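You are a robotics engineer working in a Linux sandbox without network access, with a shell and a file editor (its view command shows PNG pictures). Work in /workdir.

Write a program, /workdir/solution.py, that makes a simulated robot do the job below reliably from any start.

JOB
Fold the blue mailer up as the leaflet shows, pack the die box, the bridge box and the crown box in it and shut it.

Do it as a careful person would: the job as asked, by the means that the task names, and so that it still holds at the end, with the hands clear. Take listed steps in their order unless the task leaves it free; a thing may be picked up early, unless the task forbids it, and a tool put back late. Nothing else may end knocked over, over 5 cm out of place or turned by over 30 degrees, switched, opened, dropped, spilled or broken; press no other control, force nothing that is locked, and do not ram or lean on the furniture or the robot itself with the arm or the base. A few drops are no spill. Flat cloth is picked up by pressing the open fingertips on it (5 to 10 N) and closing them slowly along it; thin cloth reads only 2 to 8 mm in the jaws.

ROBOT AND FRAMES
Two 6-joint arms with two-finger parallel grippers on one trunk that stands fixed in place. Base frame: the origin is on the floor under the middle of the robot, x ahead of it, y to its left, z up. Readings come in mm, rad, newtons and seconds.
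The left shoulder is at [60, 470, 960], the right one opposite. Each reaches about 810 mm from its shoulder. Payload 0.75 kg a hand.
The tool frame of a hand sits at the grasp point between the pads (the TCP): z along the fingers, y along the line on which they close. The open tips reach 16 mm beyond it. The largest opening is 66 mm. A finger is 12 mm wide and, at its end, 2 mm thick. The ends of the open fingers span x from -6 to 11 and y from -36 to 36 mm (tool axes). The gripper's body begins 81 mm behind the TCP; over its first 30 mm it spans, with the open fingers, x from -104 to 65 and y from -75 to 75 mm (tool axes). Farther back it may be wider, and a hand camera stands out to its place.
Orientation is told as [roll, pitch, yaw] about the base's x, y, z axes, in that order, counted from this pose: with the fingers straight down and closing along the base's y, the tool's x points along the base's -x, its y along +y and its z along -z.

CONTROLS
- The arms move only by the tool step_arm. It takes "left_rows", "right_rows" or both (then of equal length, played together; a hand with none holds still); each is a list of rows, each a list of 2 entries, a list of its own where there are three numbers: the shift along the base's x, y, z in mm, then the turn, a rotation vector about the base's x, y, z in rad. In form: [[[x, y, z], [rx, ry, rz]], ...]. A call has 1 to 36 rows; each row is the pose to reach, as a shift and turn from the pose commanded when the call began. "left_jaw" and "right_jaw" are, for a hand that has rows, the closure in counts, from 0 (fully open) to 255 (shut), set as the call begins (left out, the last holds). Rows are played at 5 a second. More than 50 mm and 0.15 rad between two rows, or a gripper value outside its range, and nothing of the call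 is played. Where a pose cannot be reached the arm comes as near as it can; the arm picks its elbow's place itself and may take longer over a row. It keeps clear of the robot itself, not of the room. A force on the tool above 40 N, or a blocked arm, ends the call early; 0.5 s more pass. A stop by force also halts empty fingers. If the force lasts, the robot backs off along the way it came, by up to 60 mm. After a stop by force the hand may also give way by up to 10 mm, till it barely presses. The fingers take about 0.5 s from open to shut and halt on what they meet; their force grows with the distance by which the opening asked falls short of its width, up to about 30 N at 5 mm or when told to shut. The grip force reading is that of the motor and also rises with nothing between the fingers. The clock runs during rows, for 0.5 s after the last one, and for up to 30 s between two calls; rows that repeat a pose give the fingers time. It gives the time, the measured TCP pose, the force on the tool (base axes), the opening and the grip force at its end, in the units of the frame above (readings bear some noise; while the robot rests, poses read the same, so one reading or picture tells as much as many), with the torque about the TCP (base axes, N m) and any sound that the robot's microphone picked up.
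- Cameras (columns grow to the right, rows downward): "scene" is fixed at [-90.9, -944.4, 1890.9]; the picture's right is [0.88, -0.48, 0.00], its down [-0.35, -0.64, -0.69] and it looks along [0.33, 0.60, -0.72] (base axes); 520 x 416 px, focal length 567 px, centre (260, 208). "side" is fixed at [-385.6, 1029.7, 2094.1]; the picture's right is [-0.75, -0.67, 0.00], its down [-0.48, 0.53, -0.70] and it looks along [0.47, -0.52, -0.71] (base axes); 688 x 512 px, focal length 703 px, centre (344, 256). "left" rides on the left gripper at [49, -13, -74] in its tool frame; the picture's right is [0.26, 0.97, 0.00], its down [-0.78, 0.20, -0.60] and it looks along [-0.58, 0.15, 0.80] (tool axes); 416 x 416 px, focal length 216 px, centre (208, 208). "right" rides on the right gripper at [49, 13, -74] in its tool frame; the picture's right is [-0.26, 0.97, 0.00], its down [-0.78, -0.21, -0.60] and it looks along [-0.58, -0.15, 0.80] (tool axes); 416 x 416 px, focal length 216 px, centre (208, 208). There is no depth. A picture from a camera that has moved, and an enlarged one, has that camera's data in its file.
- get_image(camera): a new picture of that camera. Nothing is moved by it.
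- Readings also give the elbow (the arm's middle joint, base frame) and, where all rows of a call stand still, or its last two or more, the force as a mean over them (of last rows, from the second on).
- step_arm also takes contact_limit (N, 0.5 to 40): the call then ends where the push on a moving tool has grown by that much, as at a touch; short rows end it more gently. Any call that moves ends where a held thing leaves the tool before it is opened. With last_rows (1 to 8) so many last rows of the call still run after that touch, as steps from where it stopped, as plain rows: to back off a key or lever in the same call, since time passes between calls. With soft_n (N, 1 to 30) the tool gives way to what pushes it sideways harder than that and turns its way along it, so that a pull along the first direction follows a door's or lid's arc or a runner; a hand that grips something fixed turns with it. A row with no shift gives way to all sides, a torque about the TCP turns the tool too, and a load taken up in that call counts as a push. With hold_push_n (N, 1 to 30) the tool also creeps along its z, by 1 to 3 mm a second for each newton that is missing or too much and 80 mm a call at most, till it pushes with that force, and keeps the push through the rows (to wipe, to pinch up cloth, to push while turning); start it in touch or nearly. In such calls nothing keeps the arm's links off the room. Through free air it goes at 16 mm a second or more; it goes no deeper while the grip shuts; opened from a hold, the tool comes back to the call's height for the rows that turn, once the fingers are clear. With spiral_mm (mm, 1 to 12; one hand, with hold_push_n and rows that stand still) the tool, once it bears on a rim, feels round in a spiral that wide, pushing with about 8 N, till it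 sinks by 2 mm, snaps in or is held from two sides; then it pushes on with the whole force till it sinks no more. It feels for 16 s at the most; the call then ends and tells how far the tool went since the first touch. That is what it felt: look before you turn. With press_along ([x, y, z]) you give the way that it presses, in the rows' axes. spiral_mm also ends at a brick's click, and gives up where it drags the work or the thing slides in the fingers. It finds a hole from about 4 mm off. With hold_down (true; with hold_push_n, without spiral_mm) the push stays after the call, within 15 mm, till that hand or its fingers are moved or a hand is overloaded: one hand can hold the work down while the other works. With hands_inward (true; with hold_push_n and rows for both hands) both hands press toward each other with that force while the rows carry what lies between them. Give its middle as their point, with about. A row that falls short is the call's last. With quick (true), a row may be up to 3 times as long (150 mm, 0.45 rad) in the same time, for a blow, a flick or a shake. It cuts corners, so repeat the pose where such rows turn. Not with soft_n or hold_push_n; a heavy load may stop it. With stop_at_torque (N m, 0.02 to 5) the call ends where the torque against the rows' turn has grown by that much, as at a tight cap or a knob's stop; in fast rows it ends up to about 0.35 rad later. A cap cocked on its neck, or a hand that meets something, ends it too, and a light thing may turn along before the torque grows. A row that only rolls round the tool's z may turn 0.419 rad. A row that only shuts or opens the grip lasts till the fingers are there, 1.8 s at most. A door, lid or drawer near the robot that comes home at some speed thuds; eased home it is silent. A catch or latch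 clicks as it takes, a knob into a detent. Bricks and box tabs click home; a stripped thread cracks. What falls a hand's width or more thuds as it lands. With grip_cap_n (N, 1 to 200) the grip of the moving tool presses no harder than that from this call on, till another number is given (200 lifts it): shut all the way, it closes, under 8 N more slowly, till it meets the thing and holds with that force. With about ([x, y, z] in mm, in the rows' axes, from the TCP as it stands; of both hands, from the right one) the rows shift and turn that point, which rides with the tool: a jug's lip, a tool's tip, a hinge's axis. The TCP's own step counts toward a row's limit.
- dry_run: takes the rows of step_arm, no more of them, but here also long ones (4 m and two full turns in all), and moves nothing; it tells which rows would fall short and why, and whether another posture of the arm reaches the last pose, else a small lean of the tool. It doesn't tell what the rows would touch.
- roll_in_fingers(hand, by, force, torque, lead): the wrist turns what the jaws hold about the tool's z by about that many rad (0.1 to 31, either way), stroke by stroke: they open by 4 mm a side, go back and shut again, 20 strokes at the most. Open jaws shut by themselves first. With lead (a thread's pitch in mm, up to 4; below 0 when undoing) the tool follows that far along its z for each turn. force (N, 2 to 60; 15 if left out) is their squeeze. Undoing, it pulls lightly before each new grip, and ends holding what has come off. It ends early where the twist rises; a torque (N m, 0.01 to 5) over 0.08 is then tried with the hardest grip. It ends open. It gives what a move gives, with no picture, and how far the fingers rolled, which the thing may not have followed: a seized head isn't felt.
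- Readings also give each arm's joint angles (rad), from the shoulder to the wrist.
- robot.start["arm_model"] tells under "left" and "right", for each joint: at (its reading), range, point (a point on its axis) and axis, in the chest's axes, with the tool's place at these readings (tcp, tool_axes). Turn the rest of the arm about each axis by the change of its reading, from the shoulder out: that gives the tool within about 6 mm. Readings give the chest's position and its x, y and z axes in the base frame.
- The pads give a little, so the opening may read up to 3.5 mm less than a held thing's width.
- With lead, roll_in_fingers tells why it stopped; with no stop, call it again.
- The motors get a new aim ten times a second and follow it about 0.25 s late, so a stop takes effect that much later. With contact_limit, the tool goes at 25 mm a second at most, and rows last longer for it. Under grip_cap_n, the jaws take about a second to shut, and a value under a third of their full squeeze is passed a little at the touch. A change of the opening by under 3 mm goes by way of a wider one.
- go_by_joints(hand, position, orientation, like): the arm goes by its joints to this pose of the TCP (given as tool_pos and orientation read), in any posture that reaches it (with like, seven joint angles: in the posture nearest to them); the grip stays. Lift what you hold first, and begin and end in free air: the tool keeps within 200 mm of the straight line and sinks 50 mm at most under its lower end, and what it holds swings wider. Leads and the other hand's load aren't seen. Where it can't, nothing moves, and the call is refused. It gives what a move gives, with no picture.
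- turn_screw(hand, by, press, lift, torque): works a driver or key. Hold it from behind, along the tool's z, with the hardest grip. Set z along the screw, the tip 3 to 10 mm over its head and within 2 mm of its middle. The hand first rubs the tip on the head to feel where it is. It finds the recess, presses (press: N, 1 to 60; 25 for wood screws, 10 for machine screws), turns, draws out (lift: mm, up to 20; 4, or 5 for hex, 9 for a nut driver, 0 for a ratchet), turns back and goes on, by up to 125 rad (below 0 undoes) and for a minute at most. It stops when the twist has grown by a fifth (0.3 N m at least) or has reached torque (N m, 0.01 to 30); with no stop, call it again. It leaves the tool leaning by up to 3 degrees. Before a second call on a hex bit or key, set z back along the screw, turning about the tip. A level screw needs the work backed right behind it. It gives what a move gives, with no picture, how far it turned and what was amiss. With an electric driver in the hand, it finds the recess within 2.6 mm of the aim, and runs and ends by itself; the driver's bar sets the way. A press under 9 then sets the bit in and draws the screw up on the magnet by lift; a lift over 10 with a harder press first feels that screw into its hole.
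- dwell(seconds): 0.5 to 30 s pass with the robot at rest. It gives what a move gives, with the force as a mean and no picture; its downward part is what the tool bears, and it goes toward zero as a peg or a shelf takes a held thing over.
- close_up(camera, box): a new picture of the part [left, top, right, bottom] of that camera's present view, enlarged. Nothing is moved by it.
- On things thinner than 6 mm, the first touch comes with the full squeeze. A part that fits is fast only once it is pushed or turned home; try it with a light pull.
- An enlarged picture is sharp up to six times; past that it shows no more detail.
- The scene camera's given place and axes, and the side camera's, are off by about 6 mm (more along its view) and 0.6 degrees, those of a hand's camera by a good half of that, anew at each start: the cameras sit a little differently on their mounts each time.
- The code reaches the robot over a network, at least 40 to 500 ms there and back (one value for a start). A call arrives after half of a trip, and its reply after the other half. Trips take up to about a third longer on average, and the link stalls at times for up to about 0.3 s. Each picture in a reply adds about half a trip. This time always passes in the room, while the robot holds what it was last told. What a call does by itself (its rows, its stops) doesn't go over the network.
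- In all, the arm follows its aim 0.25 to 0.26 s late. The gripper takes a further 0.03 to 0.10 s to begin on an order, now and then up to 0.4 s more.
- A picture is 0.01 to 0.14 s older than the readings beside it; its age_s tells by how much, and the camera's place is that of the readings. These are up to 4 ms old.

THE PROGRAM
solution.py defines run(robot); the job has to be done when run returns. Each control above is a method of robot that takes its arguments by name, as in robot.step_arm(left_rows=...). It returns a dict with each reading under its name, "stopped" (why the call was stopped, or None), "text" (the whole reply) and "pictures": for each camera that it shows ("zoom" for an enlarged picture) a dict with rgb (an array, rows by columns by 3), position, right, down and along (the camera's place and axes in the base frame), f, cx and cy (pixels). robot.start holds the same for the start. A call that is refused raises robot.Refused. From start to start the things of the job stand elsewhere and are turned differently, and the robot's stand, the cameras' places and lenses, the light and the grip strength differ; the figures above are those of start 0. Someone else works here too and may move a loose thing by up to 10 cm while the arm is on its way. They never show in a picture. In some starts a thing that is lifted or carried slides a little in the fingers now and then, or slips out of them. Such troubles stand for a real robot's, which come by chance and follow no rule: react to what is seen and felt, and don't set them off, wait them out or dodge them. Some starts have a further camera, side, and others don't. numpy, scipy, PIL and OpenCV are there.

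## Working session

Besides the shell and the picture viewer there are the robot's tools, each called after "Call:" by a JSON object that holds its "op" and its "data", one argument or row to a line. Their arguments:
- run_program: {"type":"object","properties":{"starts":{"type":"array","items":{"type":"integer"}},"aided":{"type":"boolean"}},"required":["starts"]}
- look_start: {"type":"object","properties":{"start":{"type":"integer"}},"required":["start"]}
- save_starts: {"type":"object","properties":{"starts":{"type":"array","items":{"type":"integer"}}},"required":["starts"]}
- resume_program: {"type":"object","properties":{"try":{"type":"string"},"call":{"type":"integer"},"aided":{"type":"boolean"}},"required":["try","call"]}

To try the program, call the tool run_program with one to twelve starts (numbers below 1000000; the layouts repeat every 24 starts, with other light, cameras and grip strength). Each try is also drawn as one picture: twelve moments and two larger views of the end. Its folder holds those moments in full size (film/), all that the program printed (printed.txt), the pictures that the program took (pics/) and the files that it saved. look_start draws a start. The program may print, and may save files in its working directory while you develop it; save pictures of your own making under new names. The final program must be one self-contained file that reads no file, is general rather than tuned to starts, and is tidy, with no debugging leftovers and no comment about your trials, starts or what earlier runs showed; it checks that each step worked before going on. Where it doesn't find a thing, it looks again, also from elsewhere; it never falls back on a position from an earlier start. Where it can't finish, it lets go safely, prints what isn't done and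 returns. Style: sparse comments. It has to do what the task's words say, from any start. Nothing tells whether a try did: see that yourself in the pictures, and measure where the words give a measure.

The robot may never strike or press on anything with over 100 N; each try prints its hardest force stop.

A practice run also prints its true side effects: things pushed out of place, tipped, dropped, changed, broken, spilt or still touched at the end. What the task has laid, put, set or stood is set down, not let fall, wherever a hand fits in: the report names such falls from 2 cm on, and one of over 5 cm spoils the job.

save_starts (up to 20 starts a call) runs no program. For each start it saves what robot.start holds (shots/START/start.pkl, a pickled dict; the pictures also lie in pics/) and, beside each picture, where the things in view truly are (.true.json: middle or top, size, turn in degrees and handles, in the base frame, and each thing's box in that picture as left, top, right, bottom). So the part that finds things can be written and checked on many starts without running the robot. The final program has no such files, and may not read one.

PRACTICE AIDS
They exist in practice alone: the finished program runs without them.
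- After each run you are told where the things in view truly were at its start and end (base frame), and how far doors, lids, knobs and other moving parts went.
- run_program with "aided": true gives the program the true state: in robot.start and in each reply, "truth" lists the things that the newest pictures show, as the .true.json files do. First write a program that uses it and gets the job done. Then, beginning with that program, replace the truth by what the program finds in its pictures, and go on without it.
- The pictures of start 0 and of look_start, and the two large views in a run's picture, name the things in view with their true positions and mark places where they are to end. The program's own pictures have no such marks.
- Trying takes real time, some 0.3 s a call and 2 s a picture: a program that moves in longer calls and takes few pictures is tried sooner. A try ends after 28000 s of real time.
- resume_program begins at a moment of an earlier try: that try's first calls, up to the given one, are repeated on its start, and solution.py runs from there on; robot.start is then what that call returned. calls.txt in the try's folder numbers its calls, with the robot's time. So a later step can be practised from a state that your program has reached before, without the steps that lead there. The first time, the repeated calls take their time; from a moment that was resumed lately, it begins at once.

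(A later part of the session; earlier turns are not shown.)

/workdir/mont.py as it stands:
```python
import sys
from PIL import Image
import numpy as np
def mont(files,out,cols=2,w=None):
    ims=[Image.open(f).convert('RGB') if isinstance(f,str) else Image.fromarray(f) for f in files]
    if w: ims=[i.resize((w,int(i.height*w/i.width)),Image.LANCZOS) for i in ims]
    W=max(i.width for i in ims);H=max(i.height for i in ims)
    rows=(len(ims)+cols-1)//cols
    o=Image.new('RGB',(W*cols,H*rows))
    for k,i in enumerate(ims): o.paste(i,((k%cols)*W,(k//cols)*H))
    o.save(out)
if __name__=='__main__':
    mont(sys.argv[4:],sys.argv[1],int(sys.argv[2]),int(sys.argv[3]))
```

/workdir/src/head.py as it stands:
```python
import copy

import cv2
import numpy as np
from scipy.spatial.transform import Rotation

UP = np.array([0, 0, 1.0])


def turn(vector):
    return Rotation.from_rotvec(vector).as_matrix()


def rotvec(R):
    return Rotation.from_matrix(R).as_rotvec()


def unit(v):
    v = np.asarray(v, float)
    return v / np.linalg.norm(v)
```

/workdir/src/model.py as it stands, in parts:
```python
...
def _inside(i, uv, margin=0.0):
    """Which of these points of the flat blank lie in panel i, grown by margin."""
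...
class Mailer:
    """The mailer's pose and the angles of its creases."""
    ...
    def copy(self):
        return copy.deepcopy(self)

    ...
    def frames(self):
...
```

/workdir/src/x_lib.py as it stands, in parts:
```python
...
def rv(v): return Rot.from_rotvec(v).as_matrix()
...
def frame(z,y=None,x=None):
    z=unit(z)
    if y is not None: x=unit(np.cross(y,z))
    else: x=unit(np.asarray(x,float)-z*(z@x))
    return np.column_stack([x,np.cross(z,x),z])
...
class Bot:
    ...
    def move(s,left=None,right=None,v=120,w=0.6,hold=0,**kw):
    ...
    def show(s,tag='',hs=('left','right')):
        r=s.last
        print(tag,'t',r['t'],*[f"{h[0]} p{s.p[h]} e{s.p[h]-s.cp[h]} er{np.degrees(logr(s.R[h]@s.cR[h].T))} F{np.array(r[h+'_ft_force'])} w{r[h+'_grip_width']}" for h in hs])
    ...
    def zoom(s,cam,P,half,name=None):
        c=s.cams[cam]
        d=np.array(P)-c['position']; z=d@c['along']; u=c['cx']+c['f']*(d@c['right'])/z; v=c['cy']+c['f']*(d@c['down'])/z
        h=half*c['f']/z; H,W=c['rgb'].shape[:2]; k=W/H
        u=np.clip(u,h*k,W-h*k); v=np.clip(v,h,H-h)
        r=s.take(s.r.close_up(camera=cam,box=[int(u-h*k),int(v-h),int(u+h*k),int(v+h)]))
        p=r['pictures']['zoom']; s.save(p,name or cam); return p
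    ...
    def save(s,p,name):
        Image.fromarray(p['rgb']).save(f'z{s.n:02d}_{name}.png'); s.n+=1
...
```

Call:
{"op": "run_program", "data": {
  "starts": [16,4,22],
  "aided": true
}}

```text
start 16: the program ran to its end; ended at 156 s after 93 calls; force stops 0; side effects: none; picture: runs/013_start16/film.png
truly, at the start (base frame, mm): blue mailer middle [342.0, 73.0, 741.0], turned -102.0 degrees; die box middle [645.0, -190.0, 755.0], turned -90.0 degrees; blue mailer inside top [346.0, 72.0, 743.0], turned -102.0 degrees; bridge box middle [560.0, -182.0, 754.0], turned -96.0 degrees; crown box middle [480.0, -174.0, 754.0], turned -102.0 degrees; blue mailer front wall middle [255.0, 91.0, 741.0], turned to 0.0 degrees (shut 90.0, open 0.0); blue mailer back wall middle [430.0, 55.0, 741.0], turned to -0.0 degrees (shut 90.0, open 0.0); blue mailer left outer wall middle [367.0, 192.0, 741.0], turned to -0.0 degrees (shut 90.0, open 0.0); blue mailer left front ear middle [279.0, 199.0, 741.0], turned to -0.0 degrees (shut 90.0, open 0.0); blue mailer left back ear middle [450.0, 163.0, 741.0], turned to 0.0 degrees (shut 90.0, open 0.0); blue mailer left wall top middle [374.0, 227.0, 741.0], turned to 0.0 degrees (shut 90.0, open 0.0); blue mailer right outer wall middle [318.0, -45.0, 741.0], turned to -0.0 degrees (shut 90.0, open 0.0); blue mailer right front ear middle [234.0, -17.0, 741.0], turned to -0.0 degrees (shut 90.0, open 0.0); blue mailer right back ear middle [406.0, -52.0, 741.0], turned to 0.0 degrees (shut 90.0, open 0.0); dispatch board middle [565.0, -182.0, 742.0], turned -96.0 degrees; blue mailer left inner wall middle [381.0, 261.0, 741.0], turned to 0.0 degrees (shut 90.0, open 0.0)
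truly, at the end (base frame, mm): blue mailer middle [342.0, 73.0, 741.0], turned -102.0 degrees; die box middle [645.0, -190.0, 755.0], turned -90.0 degrees; blue mailer inside top [346.0, 72.0, 743.0], turned -102.0 degrees; bridge box middle [560.0, -182.0, 754.0], turned -96.0 degrees; crown box middle [480.0, -174.0, 754.0], turned -102.0 degrees; folded teal shirt middle [479.0, 593.0, 769.0], turned -89.0 degrees; blue mailer left inner wall middle [381.0, 261.0, 741.0], turned to 0.0 degrees (shut 90.0, open 0.0); blue mailer left wall top middle [374.0, 227.0, 741.0], turned to 0.0 degrees (shut 90.0, open 0.0); folded teal shirt middle [486.0, 596.0, 749.0], turned -91.0 degrees; blue mailer left front ear middle [279.0, 199.0, 741.0], turned to -0.0 degrees (shut 90.0, open 0.0); blue mailer left outer wall middle [367.0, 192.0, 741.0], turned to -0.0 degrees (shut 90.0, open 0.0); blue mailer left back ear middle [450.0, 163.0, 741.0], turned to 0.0 degrees (shut 90.0, open 0.0); blue mailer right inner wall middle [304.0, -115.0, 741.0], turned to 0.0 degrees (shut 90.0, open 0.0)
truly, parts that move: blue mailer front wall turns from 90 (shut) to 0 (open) degrees: 0 at the start, 0 to 0 on the way, 0 at the end; blue mailer back wall turns from 90 (shut) to 0 (open) degrees: -0 at the start, -0 to -0 on the way, -0 at the end; blue mailer left outer wall turns from 90 (shut) to 0 (open) degrees: -0 at the start, -0 to -0 on the way, -0 at the end; blue mailer left front ear turns from 90 (shut) to 0 (open) degrees: -0 at the start, -0 to -0 on the way, -0 at the end; blue mailer left back ear turns from 90 (shut) to 0 (open) degrees: 0 at the start, 0 to 0 on the way, 0 at the end; blue mailer left wall top turns from 90 (shut) to 0 (open) degrees: 0 at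 the start, 0 to 0 on the way, 0 at the end; blue mailer right outer wall turns from 90 (shut) to 0 (open) degrees: -0 at the start, -0 to -0 on the way, -0 at the end; blue mailer right front ear turns from 90 (shut) to 0 (open) degrees: -0 at the start, -0 to -0 on the way, -0 at the end

start 4: the program ran to its end; ended at 168 s after 93 calls; force stops 0; side effects: none; picture: runs/013_start4/film.png
truly, at the start (base frame, mm): blue mailer middle [378.0, 133.0, 741.0], turned -71.0 degrees; die box middle [531.0, -130.0, 755.0], turned -53.0 degrees; blue mailer inside top [382.0, 134.0, 743.0], turned -71.0 degrees; bridge box middle [458.0, -174.0, 754.0], turned -59.0 degrees; crown box middle [390.0, -216.0, 754.0], turned -65.0 degrees; dispatch board middle [463.0, -171.0, 742.0], turned -59.0 degrees; blue mailer front wall middle [295.0, 104.0, 741.0], turned to 0.0 degrees (shut 90.0, open 0.0); blue mailer right inner wall middle [442.0, -48.0, 741.0], turned to 0.0 degrees (shut 90.0, open 0.0); blue mailer left front ear middle [259.0, 208.0, 741.0], turned to -0.0 degrees (shut 90.0, open 0.0); blue mailer left outer wall middle [338.0, 247.0, 741.0], turned to -0.0 degrees (shut 90.0, open 0.0); blue mailer right wall top middle [430.0, -15.0, 741.0], turned to 0.0 degrees (shut 90.0, open 0.0); blue mailer left wall top middle [327.0, 281.0, 741.0], turned to 0.0 degrees (shut 90.0, open 0.0); blue mailer right front ear middle [332.0, 0.0, 741.0], turned to -0.0 degrees (shut 90.0, open 0.0); blue mailer back wall middle [463.0, 162.0, 741.0], turned to -0.0 degrees (shut 90.0, open 0.0); blue mailer left back ear middle [425.0, 266.0, 741.0], turned to 0.0 degrees (shut 90.0, open 0.0); blue mailer right outer wall middle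 [418.0, 19.0, 741.0], turned to -0.0 degrees (shut 90.0, open 0.0)
truly, at the end (base frame, mm): blue mailer middle [378.0, 133.0, 741.0], turned -71.0 degrees; die box middle [531.0, -130.0, 755.0], turned -53.0 degrees; blue mailer inside top [382.0, 134.0, 743.0], turned -71.0 degrees; bridge box middle [458.0, -174.0, 754.0], turned -59.0 degrees; crown box middle [390.0, -216.0, 754.0], turned -65.0 degrees; blue mailer left inner wall middle [315.0, 314.0, 741.0], turned to 0.0 degrees (shut 90.0, open 0.0); blue mailer left wall top middle [327.0, 281.0, 741.0], turned to 0.0 degrees (shut 90.0, open 0.0); folded teal shirt middle [479.0, 593.0, 769.0], turned -89.0 degrees; blue mailer left outer wall middle [338.0, 247.0, 741.0], turned to -0.0 degrees (shut 90.0, open 0.0); blue mailer left back ear middle [425.0, 266.0, 741.0], turned to 0.0 degrees (shut 90.0, open 0.0); folded teal shirt middle [486.0, 596.0, 749.0], turned -91.0 degrees; blue mailer left front ear middle [259.0, 208.0, 741.0], turned to -0.0 degrees (shut 90.0, open 0.0); blue mailer left lid wing middle [512.0, 287.0, 741.0], turned to 0.0 degrees (shut 90.0, open 0.0); dispatch board middle [463.0, -171.0, 742.0], turned -59.0 degrees; blue mailer back wall middle [463.0, 162.0, 741.0], turned to -0.0 degrees (shut 90.0, open 0.0)
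truly, parts that move: blue mailer front wall turns from 90 (shut) to 0 (open) degrees: 0 at the start, 0 to 0 on the way, 0 at the end; blue mailer right inner wall turns from 90 (shut) to 0 (open) degrees: 0 at the start, 0 to 0 on the way, 0 at the end; blue mailer left front ear turns from 90 (shut) to 0 (open) degrees: -0 at the start, -0 to -0 on the way, -0 at the end; blue mailer left outer wall turns from 90 (shut) to 0 (open) degrees: -0 at the start, -0 to -0 on the way, -0 at the end; blue mailer right wall top turns from 90 (shut) to 0 (open) degrees: 0 at the start, 0 to 0 on the way, 0 at the end; blue mailer left wall top turns from 90 (shut) to 0 (open) degrees: 0 at the start, 0 to 0 on the way, 0 at the end; blue mailer right front ear turns from 90 (shut) to 0 (open) degrees: -0 at the start, -0 to -0 on the way, -0 at the end; blue mailer back wall turns from 90 (shut) to 0 (open) degrees: -0 at the start, -0 to -0 on the way, -0 at the end
    ['left hand out of reach, approached as far as the arm can:row 4 (row 4: joint 6 at its end (1 is at the shoulder); short by 5.0 mm and 0.017 rad)']
    ['left hand out of reach, approached as far as the arm can:row 16 (row 16: joint 6 at its end (1 is at the shoulder); short by 6.0 mm and 0.105 rad)']

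start 22: the program ran to its end; ended at 169 s after 94 calls; force stops 0; side effects: none; picture: runs/013_start22/film.png
truly, at the start (base frame, mm): blue mailer middle [374.0, 163.0, 741.0], turned -80.0 degrees; die box middle [587.0, -188.0, 755.0], turned -87.0 degrees; blue mailer inside top [378.0, 164.0, 743.0], turned -80.0 degrees; bridge box middle [502.0, -183.0, 754.0], turned -94.0 degrees; crown box middle [422.0, -178.0, 754.0], turned -100.0 degrees; blue mailer front wall middle [286.0, 148.0, 741.0], turned to 0.0 degrees (shut 90.0, open 0.0); blue mailer right front ear middle [306.0, 40.0, 741.0], turned to -0.0 degrees (shut 90.0, open 0.0); blue mailer right outer wall middle [395.0, 44.0, 741.0], turned to -0.0 degrees (shut 90.0, open 0.0); blue mailer right wall top middle [401.0, 9.0, 741.0], turned to 0.0 degrees (shut 90.0, open 0.0); blue mailer back wall middle [461.0, 179.0, 741.0], turned to 0.0 degrees (shut 90.0, open 0.0); blue mailer left front ear middle [268.0, 256.0, 741.0], turned to -0.0 degrees (shut 90.0, open 0.0); blue mailer right back ear middle [479.0, 70.0, 741.0], turned to 0.0 degrees (shut 90.0, open 0.0); blue mailer left outer wall middle [353.0, 282.0, 741.0], turned to -0.0 degrees (shut 90.0, open 0.0); blue mailer right inner wall middle [407.0, -26.0, 741.0], turned to 0.0 degrees (shut 90.0, open 0.0); blue mailer left wall top middle [346.0, 318.0, 741.0], turned to 0.0 degrees (shut 90.0, open 0.0); blue mailer left back ear middle [441.0, 287.0, 741.0], turned to 0.0 degrees (shut 90.0, open 0.0)
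truly, at the end (base frame, mm): blue mailer middle [374.0, 163.0, 741.0], turned -80.0 degrees; die box middle [587.0, -188.0, 755.0], turned -87.0 degrees; blue mailer inside top [378.0, 164.0, 743.0], turned -80.0 degrees; bridge box middle [502.0, -183.0, 754.0], turned -94.0 degrees; crown box middle [422.0, -178.0, 754.0], turned -100.0 degrees; blue mailer left inner wall middle [340.0, 353.0, 741.0], turned to 0.0 degrees (shut 90.0, open 0.0); blue mailer left wall top middle [346.0, 318.0, 741.0], turned to 0.0 degrees (shut 90.0, open 0.0); blue mailer left outer wall middle [353.0, 282.0, 741.0], turned to -0.0 degrees (shut 90.0, open 0.0); folded teal shirt middle [479.0, 593.0, 769.0], turned -89.0 degrees; blue mailer left back ear middle [441.0, 287.0, 741.0], turned to 0.0 degrees (shut 90.0, open 0.0); blue mailer left front ear middle [268.0, 256.0, 741.0], turned to -0.0 degrees (shut 90.0, open 0.0); folded teal shirt middle [486.0, 596.0, 749.0], turned -91.0 degrees; blue mailer left lid wing middle [530.0, 293.0, 741.0], turned to 0.0 degrees (shut 90.0, open 0.0); blue mailer back wall middle [461.0, 179.0, 741.0], turned to 0.0 degrees (shut 90.0, open 0.0); blue mailer front wall middle [286.0, 148.0, 741.0], turned to 0.0 degrees (shut 90.0, open 0.0); dispatch board middle [507.0, -183.0, 742.0], turned -93.0 degrees
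truly, parts that move: blue mailer front wall turns from 90 (shut) to 0 (open) degrees: 0 at the start, 0 to 0 on the way, 0 at the end; blue mailer right front ear turns from 90 (shut) to 0 (open) degrees: -0 at the start, -0 to -0 on the way, -0 at the end; blue mailer right outer wall turns from 90 (shut) to 0 (open) degrees: -0 at the start, -0 to -0 on the way, -0 at the end; blue mailer right wall top turns from 90 (shut) to 0 (open) degrees: 0 at the start, 0 to 0 on the way, 0 at the end; blue mailer back wall turns from 90 (shut) to 0 (open) degrees: 0 at the start, 0 to 0 on the way, 0 at the end; blue mailer left front ear turns from 90 (shut) to 0 (open) degrees: -0 at the start, -0 to -0 on the way, -0 at the end; blue mailer right back ear turns from 90 (shut) to 0 (open) degrees: 0 at the start, 0 to 0 on the way, 0 at the end; blue mailer left outer wall turns from 90 (shut) to 0 (open) degrees: -0 at the start, -0 to -0 on the way, -0 at the end
```

```bash
cd /workdir; cat > src/vision.py <<'E'


# ---------------------------------------------------------------- seeing the mailer
class View:
    """A picture, its camera's pose, and how unsure that pose is (6 x 6: shift, turn)."""

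    def __init__(self, picture):
        self.rgb = np.asarray(picture['rgb'])
        self.f, self.cx, self.cy = picture['f'], picture['cx'], picture['cy']
        self.p = np.array(picture['position'], float)
        axes = np.column_stack([picture['right'], picture['down'], picture['along']])
        self.R = Rotation.from_matrix(axes).as_matrix()
        self.cov = np.diag([6.0] * 3 + [0.01] * 3) ** 2
        self.height, self.width = self.rgb.shape[:2]
        r, g, b = cv2.GaussianBlur(self.rgb.astype(np.float32), (0, 0), 0.7).transpose(2, 0, 1)
        plain = (b < 1.1 * r) & (b > 0.6 * r) & (g > 45)
        ratio = np.median(b[plain] / r[plain]) if plain.sum() > 500 else 0.85
        self.blue = b - ratio * r
        self.tint = self.blue / (b + 8) * np.clip((b - 1.02 * g) / (0.12 * b + 1), 0, 1)

    def project(self, X):
        c = (X - self.p) @ self.R
        depth = np.maximum(c[..., 2], 1e-3)
        return np.stack([self.cx + self.f * c[..., 0] / depth, self.cy + self.f * c[..., 1] / depth], -1), c

    def ray(self, x, y):
        x, y = np.asarray(x, float), np.asarray(y, float)
        return np.stack([(x - self.cx) / self.f, (y - self.cy) / self.f, np.ones_like(x)], -1) @ self.R.T

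    def on_plane(self, x, y, z):
        d = self.ray(x, y)
        return self.p + d * ((z - self.p[2]) / d[..., 2])[..., None]

    def within(self, px, border=2):
        return ((px[..., 0] > border) & (px[..., 0] < self.width - border)
                & (px[..., 1] > border) & (px[..., 1] < self.height - border))

    def sample(self, image, px):
        px = (px - 0.5).astype(np.float32)
        shape = px.shape[:-1]
        px = px.reshape(shape[0], -1, 2)
        out = cv2.remap(image, px, None, cv2.INTER_LINEAR, borderMode=cv2.BORDER_REPLICATE)
        return out.reshape(shape + image.shape[2:])


def cast(frames, eye, X, own):
    """For sight lines to the points X: is another panel in front of them, is one behind."""
    Rs, ps = frames
    front = np.zeros(len(X), bool)
    behind = np.zeros(len(X), bool)
    length = np.linalg.norm(X - eye, axis=1)
    for i in range(len(NAMES)):
        e = (eye - ps[i]) @ Rs[i]
        d = (X - eye) @ Rs[i]
        t = (np.sign(e[2]) * CARD / 2 - e[2]) / np.where(np.abs(d[:, 2]) < 1e-6, 1e-6, d[:, 2])
        uv = e[:2] + d[:, :2] * t[:, None]
        gap = (t - 1) * length
        other = (own != i) & (t > 0)
        front |= other & (gap < -1.0) & _inside(i, uv, 1.0)
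        behind |= other & (gap > 1.0) & _inside(i, uv, 1.5)
    return front, behind


def edges_in_view(mailer, view, frames=None):
    """The edge samples that this view should show: panel, place, pixel, outward normal, card behind."""
    Rs, ps = frames = frames or mailer.frames()
    panel, crease = EDGES[:, 0].astype(int), EDGES[:, 5].astype(int)
    R = Rs[panel]
    X = ps[panel] + np.einsum('nij,nj->ni', R[:, :, :2], EDGES[:, 1:3])
    sight = view.p - X
    facing = (sight * R[:, :, 2]).sum(1) / np.linalg.norm(sight, axis=1)
    X = X + np.sign(facing)[:, None] * R[:, :, 2] * CARD / 2
    out = np.einsum('nij,nj->ni', R[:, :, :2], EDGES[:, 3:5])
    px, c = view.project(X)
    folded = (crease == 0) | ((np.abs(mailer.angle[crease]) > 0.8) & (facing < 0))
    keep = np.flatnonzero(folded & (np.abs(facing) > 0.12) & (c[:, 2] > 30) & view.within(px))
    front, behind = cast(frames, view.p, X[keep], panel[keep])
    keep, behind = keep[~front], behind[~front]
    X, px, out = X[keep], px[keep], out[keep]
    along = view.project(X + 0.5 * np.cross(R[keep, :, 2], out))[0] - px
    normal = along[:, ::-1] * [1, -1] / (np.linalg.norm(along, axis=1)[:, None] + 1e-9)
    normal *= np.sign(((view.project(X + 0.5 * out)[0] - px) * normal).sum(1))[:, None]
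    return panel[keep], X, px, normal, behind | (crease[keep] > 0)


def find_edges(view, px, normal, either, reach):
    """Along each normal, the offset in pixels of the likeliest edge of blue card, and its strength."""
    steps = np.arange(-reach - 3, reach + 4.0)
    line = px[:, None] + normal[:, None] * steps[:, None]
    blue, tint = view.sample(view.blue, line), view.sample(view.tint, line)
    drop = (blue[:, 2:-4] - blue[:, 4:-2]) / (np.maximum(blue[:, 1:-5], blue[:, 5:-1]) + 10)
    drop = np.where(either[:, None], np.maximum(drop, -0.7 * drop), drop)
    good = (np.maximum(tint[:, :-6], tint[:, 1:-5]) > 0.25) & view.within(line[:, 3:-3], 1)
    peak = np.zeros_like(good)
    peak[:, 1:-1] = (drop[:, 1:-1] >= drop[:, :-2]) & (drop[:, 1:-1] > drop[:, 2:])
    score = np.minimum(drop, 0.35) * good * peak * np.exp(-0.7 * (steps[3:-3] / reach) ** 2)
    k = np.clip(score.argmax(1), 1, score.shape[1] - 2)
    n = np.arange(len(k))
    a, b, c = drop[n, k - 1], drop[n, k], drop[n, k + 1]
    offset = steps[3:-3][k] + np.clip(0.5 * (a - c) / np.minimum(a - 2 * b + c, -1e-6), -0.5, 0.5)
    return offset, np.where(score[n, k] > 0.02, np.clip((b - 0.06) / 0.16, 0, 1), 0)


def fit(mailer, views, sigma, reaches=(12, 8, 5, 3, 2, 1.5, 1.5)):
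    """Moves the mailer and the views' cameras till the model's edges lie on the pictures' edges.

    sigma: how unsure shift (3), turn (3) and the creases are beforehand. reaches: search widths in mm.
    Returns how unsure they are afterwards; each view gets its cov and the share of edges found."""
    count = 5 + len(NAMES)
    size = count + 6 * len(views)
    prior = np.zeros((size, size))
    prior[:count, :count] = np.diag(1 / np.maximum(sigma, 1e-5) ** 2)
    for k, view in enumerate(views):
        at = slice(count + 6 * k, count + 6 * k + 6)
        prior[at, at] = np.linalg.inv(view.cov)
    moved = np.zeros(size)
    for reach in reaches:
        Rs, ps = frames = mailer.frames()
        axes = np.einsum('nij,nj->ni', Rs, AXIS)[1:]
        pivots = (ps + np.einsum('nij,nj->ni', Rs, PIVOT))[1:]
        rows, offsets, weights, scales, owners = [], [], [], [], []
        for k, view in enumerate(views):
            panel, X, px, normal, either = edges_in_view(mailer, view, frames)
            view.found, view.expected = np.zeros(len(NAMES)), np.bincount(panel, minlength=len(NAMES))
            if len(X) < 5:
                continue
            c = view.project(X)[1]
            mm = c[:, 2] / view.f
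            offset, strength = find_edges(view, px, normal, either, int(np.clip(reach / np.median(mm), 2.5, 40)))
            pull = np.column_stack([normal, -(normal * c[:, :2]).sum(1) / c[:, 2]]) @ view.R.T
            J = np.zeros((len(X), size))
            J[:, :3], J[:, 3:6] = pull, np.cross(X - mailer.p, pull)
            J[:, 6:count] = np.einsum('nji,ni->nj', np.cross(axes, X[:, None] - pivots), pull) * MOVES[panel, 1:]
            J[:, count + 6 * k:count + 6 * k + 6] = -np.hstack([pull, np.cross(X - view.p, pull)])
            rows.append(J)
            offsets.append(offset * mm)
            weights.append(strength / (1.2 ** 2 + mm ** 2))
            scales.append(np.maximum(0.4 * reach, 0.8 * mm))
            owners.append((view, panel, strength))
        if not rows:
            return np.asarray(sigma)
        J, offset, weight, scale = map(np.concatenate, (rows, offsets, weights, scales))
        step = np.zeros(size)
        for _ in range(4):
            robust = 1 / (1 + ((offset - J @ step) / scale) ** 2) ** 2
            Jw = J * (weight * robust)[:, None]
            H = Jw.T @ J + prior
            step = np.linalg.solve(H, Jw.T @ offset - prior @ moved)
        moved += step
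        mailer.p, mailer.R = mailer.p + step[:3], turn(step[3:6]) @ mailer.R
        mailer.angle[1:] += step[6:count]
        for k, view in enumerate(views):
            s = step[count + 6 * k:count + 6 * k + 6]
            view.p, view.R = view.p + s[:3], turn(s[3:]) @ view.R
        for view, panel, strength in owners:
            view.found = np.bincount(panel, (strength > 0.3) * (robust[:len(panel)] > 0.2), len(NAMES))
            robust = robust[len(panel):]
    cov = np.linalg.inv(H)
    for k, view in enumerate(views):
        view.cov_after = cov[count + 6 * k:count + 6 * k + 6, count + 6 * k:count + 6 * k + 6]
    return np.sqrt(np.diag(cov)[:count])


def unsure(shift=0.0, yaw=0.0, lift=0.0, tilt=0.0, creases=0.0, **named):
    """The sigma for fit, from mm and degrees."""
    sigma = np.r_[shift, shift, lift, np.radians([tilt, tilt, yaw]), np.full(len(NAMES) - 1, np.radians(creases))]
    for i, name in enumerate(NAMES):
        kind = name if isinstance(name, str) else name[0]
        if kind in named:
            sigma[5 + i] = np.radians(named[kind])
    return sigma
E
cat > dev.py <<'E'
import numpy as np, pickle, json, cv2, os
for f in ['head','model','vision','arm']:
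    if os.path.exists(f'src/{f}.py'): exec(open(f'src/{f}.py').read())
from mont import mont
np.set_printoptions(precision=2,suppress=True,linewidth=200)
def overlay(m,v,scale=1.5,gain=1.3):
    im=cv2.resize(np.clip(v.rgb*gain,0,255).astype('u1'),None,fx=scale,fy=scale,interpolation=cv2.INTER_CUBIC)
    panel,X,px,n,e=edges_in_view(m,v)
    for p,k in zip(px,e): cv2.circle(im,(int(p[0]*scale),int(p[1]*scale)),1,(255,255,0) if k else (255,0,0),-1)
    return im
E
cat > t1.py <<'E'
exec(open('dev.py').read())
import time
ims=[]
for s in (16,4,22):
    st,log=pickle.load(open(f'runs/013_start{s}/cal.pkl','rb'))
    t=[x for x in st['truth'] if x['name']=='blue mailer'][0]
    m=Mailer(*t['centre'][:2],np.radians(t['yaw']+90))
    out=[]
    for h,r,cmd,pic in log:
        v=View(pic); p0,R0_=v.p.copy(),v.R.copy()
        if r: v.cov=np.diag([10.]*3+[.06]*3)**2
        t0=time.time(); fit(m,[v],unsure(),reaches=(30,30,20,15,12,8,5,3,2,1.5,1.5))
        sd=np.sqrt(np.diag(v.cov_after))
        if s==16: print(h,int(v.found.sum()),v.expected.sum(),v.p-p0,np.degrees(rotvec(v.R@R0_.T)),sd[:3],round(time.time()-t0,2))
        out.append((h,r,cmd,p0,R0_,v.p,v.R,v.cov_after,v.found.sum(),v.expected.sum()))
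        if s==16 and len(out) in(1,3,5,9,30,40): ims.append(overlay(m,v,1.2))
    pickle.dump((st,out),open(f'cal{s}.pkl','wb'))
mont(ims,'pics/m1.png',3,500)
E
python3 t1.py
```

```text
scene 367 546 [-4.3   7.83  0.74] [ 0.69  0.11 -0.47] [1.38 1.4  2.26] 0.2
side 485 546 [ 6.67 -0.28 -3.29] [ 0.3  -0.18 -0.48] [1.27 0.97 1.57] 0.2
left 261 335 [ 1.03  4.51 -4.16] [ 2.26 -0.11 -2.84] [0.69 0.81 0.73] 0.16
left 177 179 [ 3.77  5.7  -1.67] [ 2.76  0.19 -2.  ] [0.98 1.43 1.4 ] 0.14
left 306 484 [4.5  3.14 0.24] [ 1.71  0.46 -3.05] [0.56 0.59 0.6 ] 0.19
left 273 357 [ 2.15  5.8  -1.6 ] [ 2.06  0.27 -2.92] [0.43 0.73 0.42] 0.17
left 192 202 [ 6.26  5.62 -0.54] [ 2.92 -0.78 -1.66] [0.84 1.14 1.25] 0.15
left 248 330 [-0.02  5.43 -3.19] [ 2.14 -0.03 -2.64] [0.68 1.03 0.54] 0.17
left 176 251 [-0.43  2.83 -2.94] [ 1.87  0.39 -2.84] [1.78 1.35 0.79] 0.15
left 217 245 [-0.85  2.8  -0.9 ] [ 0.27 -0.71 -3.29] [0.72 0.75 0.59] 0.15
left 260 350 [4.71 2.9  0.89] [ 2.33  0.27 -2.88] [0.57 0.42 0.8 ] 0.17
left 208 310 [-0.36  3.41 -4.5 ] [ 2.11 -0.16 -2.9 ] [1.04 1.05 0.82] 0.16
left 112 174 [ 4.27  5.5  -0.61] [ 2.17  0.99 -2.5 ] [2.09 1.45 2.54] 0.14
left 343 484 [5.9  2.63 0.29] [ 2.72 -0.17 -2.46] [0.41 0.43 0.54] 0.19
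left 250 367 [-1.74  3.77 -3.04] [ 1.25 -0.06 -3.28] [0.79 0.91 0.29] 0.17
left 224 288 [ 6.63  7.   -0.04] [ 2.93 -0.72 -1.92] [0.5  0.92 0.61] 0.16
left 235 264 [ 1.49  4.11 -2.16] [ 2.09  0.21 -3.  ] [0.47 0.83 0.94] 0.15
left 296 447 [-0.62  6.08 -2.94] [ 1.53 -0.04 -3.18] [0.62 0.75 0.37] 0.19
left 225 291 [ 3.06  5.71 -0.69] [ 2.23  0.31 -2.71] [0.5  0.82 0.64] 0.16
left 136 188 [-0.56  3.6  -0.44] [ 1.59  0.67 -3.  ] [2.08 1.44 0.72] 0.14
left 242 327 [ 1.95  4.77 -1.5 ] [ 1.81  0.15 -2.89] [0.61 1.14 0.59] 0.16
left 332 428 [-1.13  2.99 -2.44] [ 0.68 -0.76 -3.39] [0.6  0.85 0.55] 0.18
left 296 400 [ 4.76  5.27 -0.17] [ 2.15  0.   -2.82] [0.64 0.97 0.43] 0.17
left 205 293 [7.88 6.57 1.03] [ 2.97 -0.89 -1.64] [0.63 1.01 0.83] 0.16
right 221 259 [ 5.18  2.69 -4.72] [-0.51 -1.93  1.27] [0.45 0.95 0.68] 0.15
right 335 392 [ 4.74  3.46 -3.34] [-0.54 -0.75  1.96] [0.47 0.67 0.72] 0.17
right 304 456 [ 4.39  7.3  -4.51] [-0.36 -1.98  1.26] [0.35 0.48 0.65] 0.18
right 331 452 [ 3.32  8.31 -3.42] [-0.82 -0.21  2.06] [0.43 0.47 0.56] 0.18
right 234 314 [ 0.89 -0.21 -6.38] [ 0.02 -1.09  1.98] [0.48 0.51 0.57] 0.17
right 346 475 [ 2.02  9.88 -3.05] [-1.48 -0.1   1.68] [0.5  0.62 0.84] 0.18
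right 172 216 [ 5.   -3.18 -2.55] [-1.25 -0.05  1.84] [0.71 1.85 0.92] 0.14
right 110 154 [ 0.15 -2.76 -6.01] [-0.14  0.09  2.06] [1.2  3.11 1.46] 0.13
right 280 379 [ 3.28  3.44 -5.79] [ 0.18 -0.39  2.24] [0.56 0.67 0.58] 0.17
right 273 452 [ 3.69  2.53 -6.65] [ 0.33 -0.22  2.24] [0.43 0.74 0.53] 0.18
right 179 256 [ 0.53 -3.8  -5.74] [ 0.53 -0.23  2.27] [1.03 1.48 0.97] 0.15
right 233 316 [ 2.3  -1.37 -6.85] [ 0.46 -0.95  2.23] [0.44 0.74 0.51] 0.16
right 277 384 [ 3.27  9.09 -1.99] [-0.73 -0.78  2.  ] [0.43 0.39 0.66] 0.17
right 358 450 [ 4.3   5.04 -5.67] [-0.31 -1.81  1.46] [0.39 0.54 0.69] 0.19
right 235 254 [ 5.26  3.38 -1.75] [-1.09 -0.73  1.85] [0.7  0.8  1.28] 0.16
right 227 301 [-0.26 12.2  -0.24] [-0.99 -1.32  1.65] [1.09 0.46 1.43] 0.17
right 379 474 [-1.3   2.73 -8.72] [ 0.65 -2.08  1.37] [0.58 0.49 0.34] 0.2
right 215 289 [ 2.88 -2.21 -4.66] [-0.16  0.08  2.24] [0.45 0.74 0.51] 0.16
right 205 270 [ 6.3   5.76 -0.06] [-1.35 -0.05  1.76] [0.69 1.23 1.48] 0.16
right 161 206 [ 2.28 -1.09 -5.21] [-0.68 -0.99  1.94] [0.53 1.79 0.68] 0.14
right 249 312 [ 2.41  9.46 -3.5 ] [-1.13 -0.16  1.99] [0.6  0.5  0.75] 0.16
right 273 358 [ 4.99  3.07 -4.86] [-0.06 -0.74  2.15] [0.49 0.86 0.48] 0.17
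```

View /workdir/pics/m1.png

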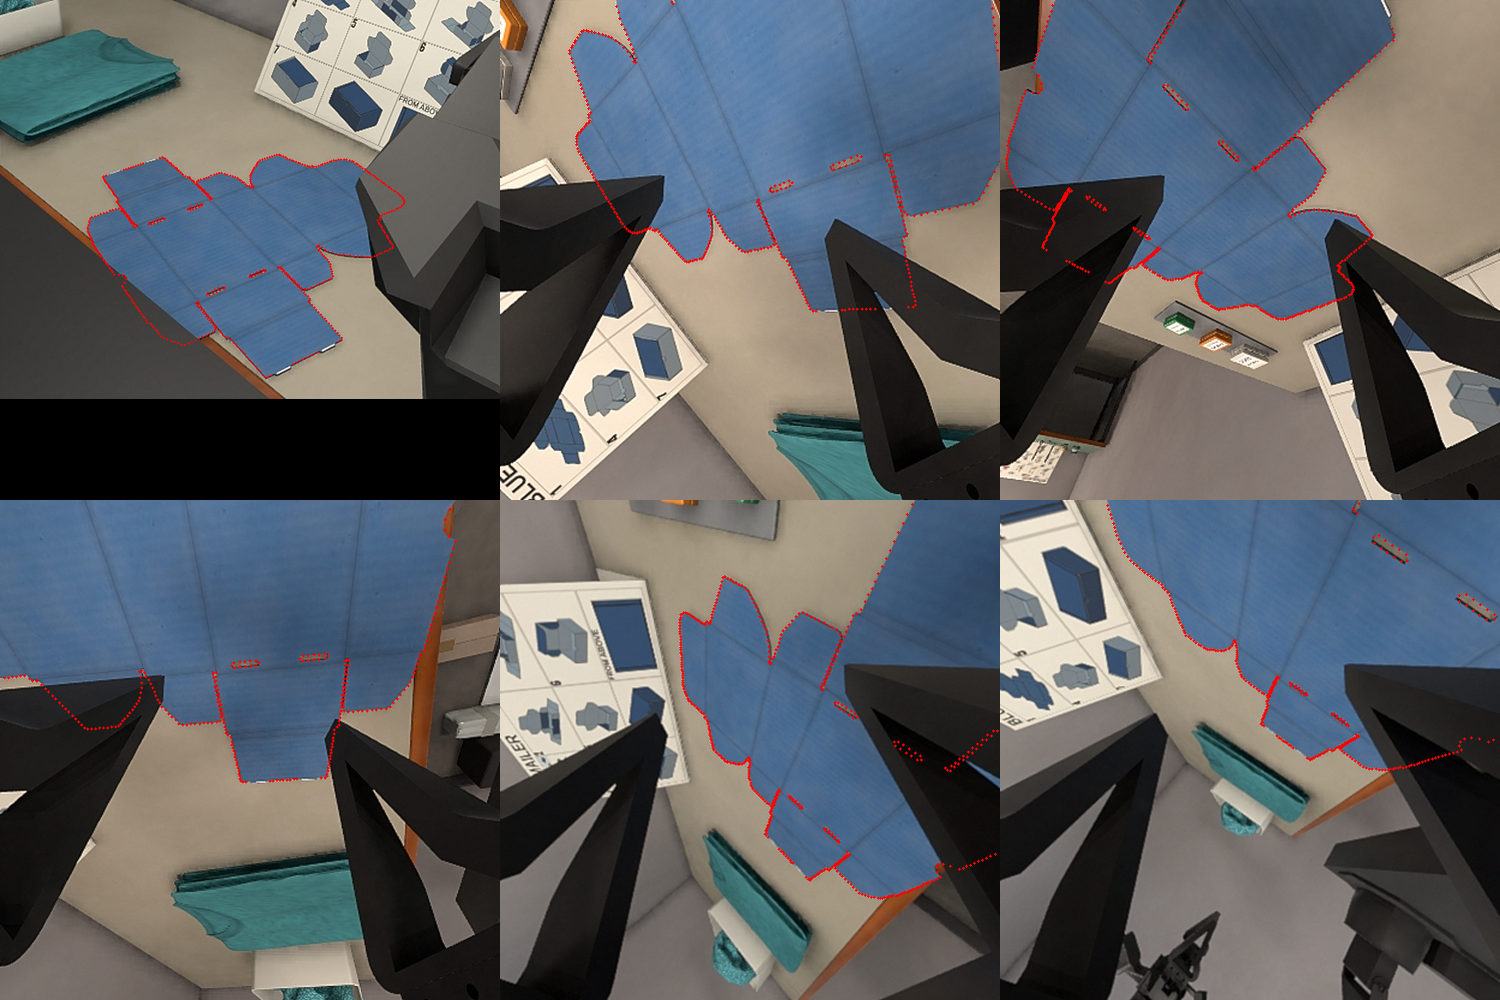

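```bash
cd /workdir
cat > t2.py <<'E'
exec(open('dev.py').read())
def chain(am,q):
    R=np.eye(3);p=np.zeros(3);A=[];P=[]
    for j in(0,1,3,4,5,6):
        a=R@np.array(am['axis'][j]); pt=p+R@np.array(am['point'][j]); A.append(a);P.append(pt+[0,0,960])
        T=turn(a*(q[j]-am['at'][j])); p=pt+T@(p-pt); R=T@R
    return np.array(A),np.array(P),p+R@np.array(am['tcp'])+[0,0,960],R@np.array(am['tool_axes']).T
R0=np.diag([-1.,1,-1])
def feats(am,r,h,pc,kinds,cmd):
    A,P,tcp,Rt=chain(am,r[h+'_joint angles'])
    Jj=np.hstack([np.cross(A,pc-P),A]).T
    ms=[(1,0.8,(P[1]+P[2])/2),(2,0.6,(P[2]+P[3])/2),(3,0.4,(P[3]+P[4])/2),(5,0.8,P[5]+Rt[:,2]*15-Rt[:,0]*10)]
    tau=np.array([sum(A[j]@np.cross(c-P[j],[0,0,-9.81*m])/1000 for k,m,c in ms if k>=j) for j in range(6)])
    F={'off':(Jj,[.03]*6),'mount':(np.block([[Rt,np.zeros((3,3))],[np.zeros((3,3)),Rt]]),[3]*3+[.005]*3),
       'sag':(Jj*tau,[.01]*6),'play':(Jj*np.tanh(tau/.05),[.005]*6),
       'base':(np.column_stack([np.r_[e,0,0,0] for e in np.eye(3)]+[np.r_[np.cross(e,pc-P[1]),e] for e in np.eye(3)]),[2]*3+[.005]*3),
       'world':(np.column_stack([np.r_[e,0,0,0] for e in np.eye(3)[:2]]+[np.r_[np.cross(UP,pc-[370,130,0]),UP]]),[.5]*2+[.005]),
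       'len':(np.column_stack([np.r_[unit(P[2]-P[1]),0,0,0],np.r_[unit(P[4]-P[2]),0,0,0]]),[2,2]),
       'gain':(Jj*np.array(r[h+'_joint angles'])[[0,1,3,4,5,6]],[.01]*6)}
    Jt=np.hstack([np.cross(A,tcp-P),A]).T
    pr=np.array(r[h+'_tool_pos']);Rr=Rotation.from_euler('xyz',r[h+'_orientation']).as_matrix()@R0
    lag=np.linalg.solve(Jt,np.r_[cmd[0]-pr,rotvec(cmd[1]@Rr.T)])
    F['lag']=(Jj*np.clip(lag,-.03,.03),[.5]*6)
    return np.hstack([F[k][0] for k in kinds]),np.concatenate([F[k][1] for k in kinds]),np.linalg.norm(tcp-pr)
for kinds in(['off','mount','world'],['off','mount','world','sag'],['off','mount','world','sag','play'],['off','mount','world','sag','base','len'],['off','mount','world','sag','gain'],['off','mount','world','sag','lag']):
  print(kinds)
  for s in(16,4,22):
    st,out=pickle.load(open(f'cal{s}.pkl','rb'))
    for h in('left','right'):
        D=[o for o in out if o[0]==h and o[8]>0.5*o[9] and o[8]>120]
        Js=[];ys=[];Ws=[]
        for _,r,cmd,p0,Ra,p1,Rb,cov,_,_ in D:
            J,sd,e=feats(st['arm_model'][h],r,h,p0,kinds,cmd); Js.append(J); ys.append(np.r_[p1-p0,rotvec(Rb@Ra.T)]); Ws.append(np.linalg.inv(cov+np.diag([.5]*3+[.002]*3)**2))
        H=np.diag(1/sd**2)+sum(J.T@W@J for J,W in zip(Js,Ws)); x=np.linalg.solve(H,sum(J.T@W@y for J,W,y in zip(Js,Ws,ys)))
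        res=np.array([y-J@x for J,y in zip(Js,ys)])
        print(' ',s,h[0],len(D),'rms',res[:,:3].std(0),np.degrees(res[:,3:].std(0)),*(['off',np.degrees(x[:6]),'mnt',x[6:9],np.degrees(x[9:12])] if len(kinds)==4 else []),np.degrees(x[15:21]) if len(kinds)==4 else np.degrees(x[21:27]) if len(kinds)==5 else '')
E
python3 t2.py
```

```text
['off', 'mount', 'world']
  16 l 21 rms [0.65 0.72 0.53] [0.1  0.14 0.08] 
  16 r 21 rms [0.34 0.73 0.31] [0.12 0.08 0.05] 
  4 l 21 rms [0.74 0.87 0.6 ] [0.11 0.07 0.1 ] 
  4 r 21 rms [0.48 0.54 0.49] [0.11 0.08 0.09] 
  22 l 22 rms [0.35 0.77 0.47] [0.13 0.07 0.09] 
  22 r 22 rms [0.41 0.48 0.58] [0.12 0.07 0.1 ] 
['off', 'mount', 'world', 'sag']
  16 l 21 rms [0.73 0.79 0.51] [0.12 0.14 0.07] off [-0.25  0.75 -0.38 -0.8   1.36 -2.14] mnt [-0.59  0.34 -0.6 ] [-0.08  0.21  0.06] [ 0.   -0.07  0.08 -0.2  -0.32  0.2 ]
  16 r 21 rms [0.32 0.69 0.29] [0.11 0.08 0.05] off [ 0.24 -0.07 -0.5   0.07 -0.47 -2.52] mnt [-6.26 -1.45  7.5 ] [ 0.13  0.18 -0.08] [ 0.   -0.01  0.14  0.1   0.08  0.19]
  4 l 21 rms [0.76 0.94 0.53] [0.13 0.09 0.08] off [-0.61 -1.29  0.86  3.72 -2.61  6.19] mnt [-2.46  0.32  3.38] [ 0.55  0.07 -0.18] [ 0.    0.08  0.04  0.34 -0.11  0.23]
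  4 r 21 rms [0.48 0.55 0.5 ] [0.1  0.08 0.09] off [ 0.71  0.7  -0.73 -3.37  1.57  1.74] mnt [-0.01  0.45 -0.19] [0.3  0.03 0.05] [ 0.   -0.01  0.02  0.05  0.13  0.26]
  22 l 22 rms [0.36 0.76 0.46] [0.12 0.08 0.1 ] off [ 0.3  -0.32  0.27 -0.33 -0.74  5.99] mnt [-5.3  -0.62  2.38] [-0.21  0.05 -0.15] [0.   0.01 0.01 0.06 0.01 0.04]
  22 r 22 rms [0.4  0.46 0.57] [0.12 0.08 0.1 ] off [-0.11 -0.38  0.8  -0.75  0.08  0.01] mnt [-2.03  4.27  1.93] [ 0.11  0.23 -0.04] [ 0.    0.03 -0.09  0.04  0.05  0.81]
['off', 'mount', 'world', 'sag', 'play']
  16 l 21 rms [0.73 0.79 0.51] [0.12 0.15 0.06] [ 0.    0.02 -0.01  0.01 -0.    0.07]
  16 r 21 rms [0.31 0.69 0.29] [0.11 0.08 0.05] [ 0.   -0.   -0.01  0.   -0.    0.05]
  4 l 21 rms [0.74 0.93 0.54] [0.13 0.1  0.08] [ 0.   -0.03  0.02  0.05  0.05  0.08]
  4 r 21 rms [0.47 0.54 0.51] [0.1  0.08 0.08] [ 0.    0.02 -0.02  0.03 -0.02  0.09]
  22 l 22 rms [0.36 0.76 0.46] [0.12 0.08 0.1 ] [ 0.   -0.01  0.01  0.01 -0.01  0.02]
  22 r 22 rms [0.38 0.43 0.55] [0.11 0.1  0.09] [ 0.   -0.01  0.02  0.01 -0.06  0.22]
['off', 'mount', 'world', 'sag', 'base', 'len']
  16 l 21 rms [0.35 0.51 0.37] [0.07 0.07 0.06] 
  16 r 21 rms [0.28 0.59 0.27] [0.11 0.07 0.05] 
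  4 l 21 rms [0.45 0.55 0.43] [0.1  0.08 0.09] 
  4 r 21 rms [0.45 0.42 0.33] [0.09 0.09 0.05] 
  22 l 22 rms [0.36 0.7  0.41] [0.12 0.06 0.1 ] 
  22 r 22 rms [0.34 0.42 0.38] [0.11 0.09 0.05] 
['off', 'mount', 'world', 'sag', 'gain']
  16 l 21 rms [0.65 0.64 0.53] [0.11 0.13 0.09] [-0.54 -0.23 -0.07  0.03  0.12 -0.06]
  16 r 21 rms [0.28 0.6  0.29] [0.11 0.08 0.05] [-0.2  -0.07 -0.28  0.05 -0.18  0.01]
  4 l 21 rms [0.5  0.74 0.48] [0.11 0.1  0.1 ] [ 0.58  0.4  -0.37  0.04 -0.17  0.08]
  4 r 21 rms [0.47 0.52 0.45] [0.11 0.08 0.1 ] [-0.09 -0.24  0.32  0.13  0.06 -0.01]
  22 l 22 rms [0.35 0.73 0.46] [0.12 0.07 0.1 ] [-0.07 -0.12 -0.11 -0.01 -0.12 -0.01]
  22 r 22 rms [0.43 0.45 0.55] [0.11 0.08 0.09] [-0.09  0.12 -0.02  0.03 -0.05  0.03]
['off', 'mount', 'world', 'sag', 'lag']
  16 l 21 rms [0.64 0.73 0.49] [0.12 0.13 0.07] [-8.65 -0.43 -0.76 -4.57  0.71 -6.88]
  16 r 21 rms [0.33 0.68 0.27] [0.12 0.08 0.05] [ 1.46  0.71 -0.01 -2.92 -3.28 -2.93]
  4 l 21 rms [0.76 0.93 0.51] [0.12 0.09 0.09] [ 2.96  0.23 -0.44  0.94  1.31  0.35]
  4 r 21 rms [0.46 0.51 0.5 ] [0.11 0.08 0.08] [-2.91 -1.34 -3.04 -1.17 -3.11 -3.55]
  22 l 22 rms [0.35 0.76 0.45] [0.12 0.08 0.1 ] [-1.43 -0.58 -0.57  0.58 -0.65  0.38]
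  22 r 22 rms [0.37 0.5  0.54] [0.12 0.09 0.09] [-2.48 -1.96 -3.53 -7.23 -4.85 -9.97]
```

```bash
cd /workdir
cat > src/e1.py <<'E'
import pickle
def run(robot):
    b=Bot(robot); log=[]
    c=b.cams['side']; P=np.array([400,150,900.])
    b.move(right=[([330,-430,1050],R0)],v=200)
    def rec(tag):
        pic=b.zoom('side',b.p['left']-b.R['left'][:,2]*70,125,tag)
        log.append((tag,{k:v for k,v in b.last.items() if k not in('truth','pictures','text')},pic))
    view=unit(P-c['position'])
    z=unit(np.array([0,0,-1.])-view*(-view[2])); z=unit(z*0+np.cross(view,np.cross([0,0,-1.],view)))
    print(view,z)
    for tag,R in(('xz',frame(z,y=view)),('yz',frame(z,x=view))):
        if R[0,0]>0: R=R@rv([0,0,np.pi])
        for jaw in(0,255):
            b.move(left=[(P,R)],left_jaw=jaw,v=200,hold=3); b.show(tag,['left']); rec(f'{tag}{jaw}')
    b.move(left=[(P,R0)],left_jaw=0,v=200,hold=3)
    r=robot.close_up(camera='left',box=[150,130,370,260]); b.save(r['pictures']['zoom'],'tips'); log.append(('tips',None,r['pictures']['zoom']))
    for j in(40,80,120,160,200,230,240,250,255,240,200,120):
        b.move(left=[(P,R0)],left_jaw=j,hold=2); print(j,b.last['left_grip_width'],end='; ')
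    pickle.dump((dict(robot.start),log),open('cal.pkl','wb'))
E
cat src/x_lib.py src/e1.py > solution.py; python3 -c "
import pickle
for s in (4,22,16,2,5,9,10): print(s,pickle.load(open(f'shots/{s}/start.pkl','rb'))['pictures']['side']['position'])"
```

```text
4 [-130.2 -776.2 2156.7]
22 [ 244.8 -586.3 1400.2]
16 [  95.9  697.8 1355.8]
2 [ 762.7 -519.7 1464.7]
5 [ 286.3 -612.9 1416.8]
9 [ 759.  -408.9 1519.7]
10 [ 590.7 -605.7 1413.6]
```

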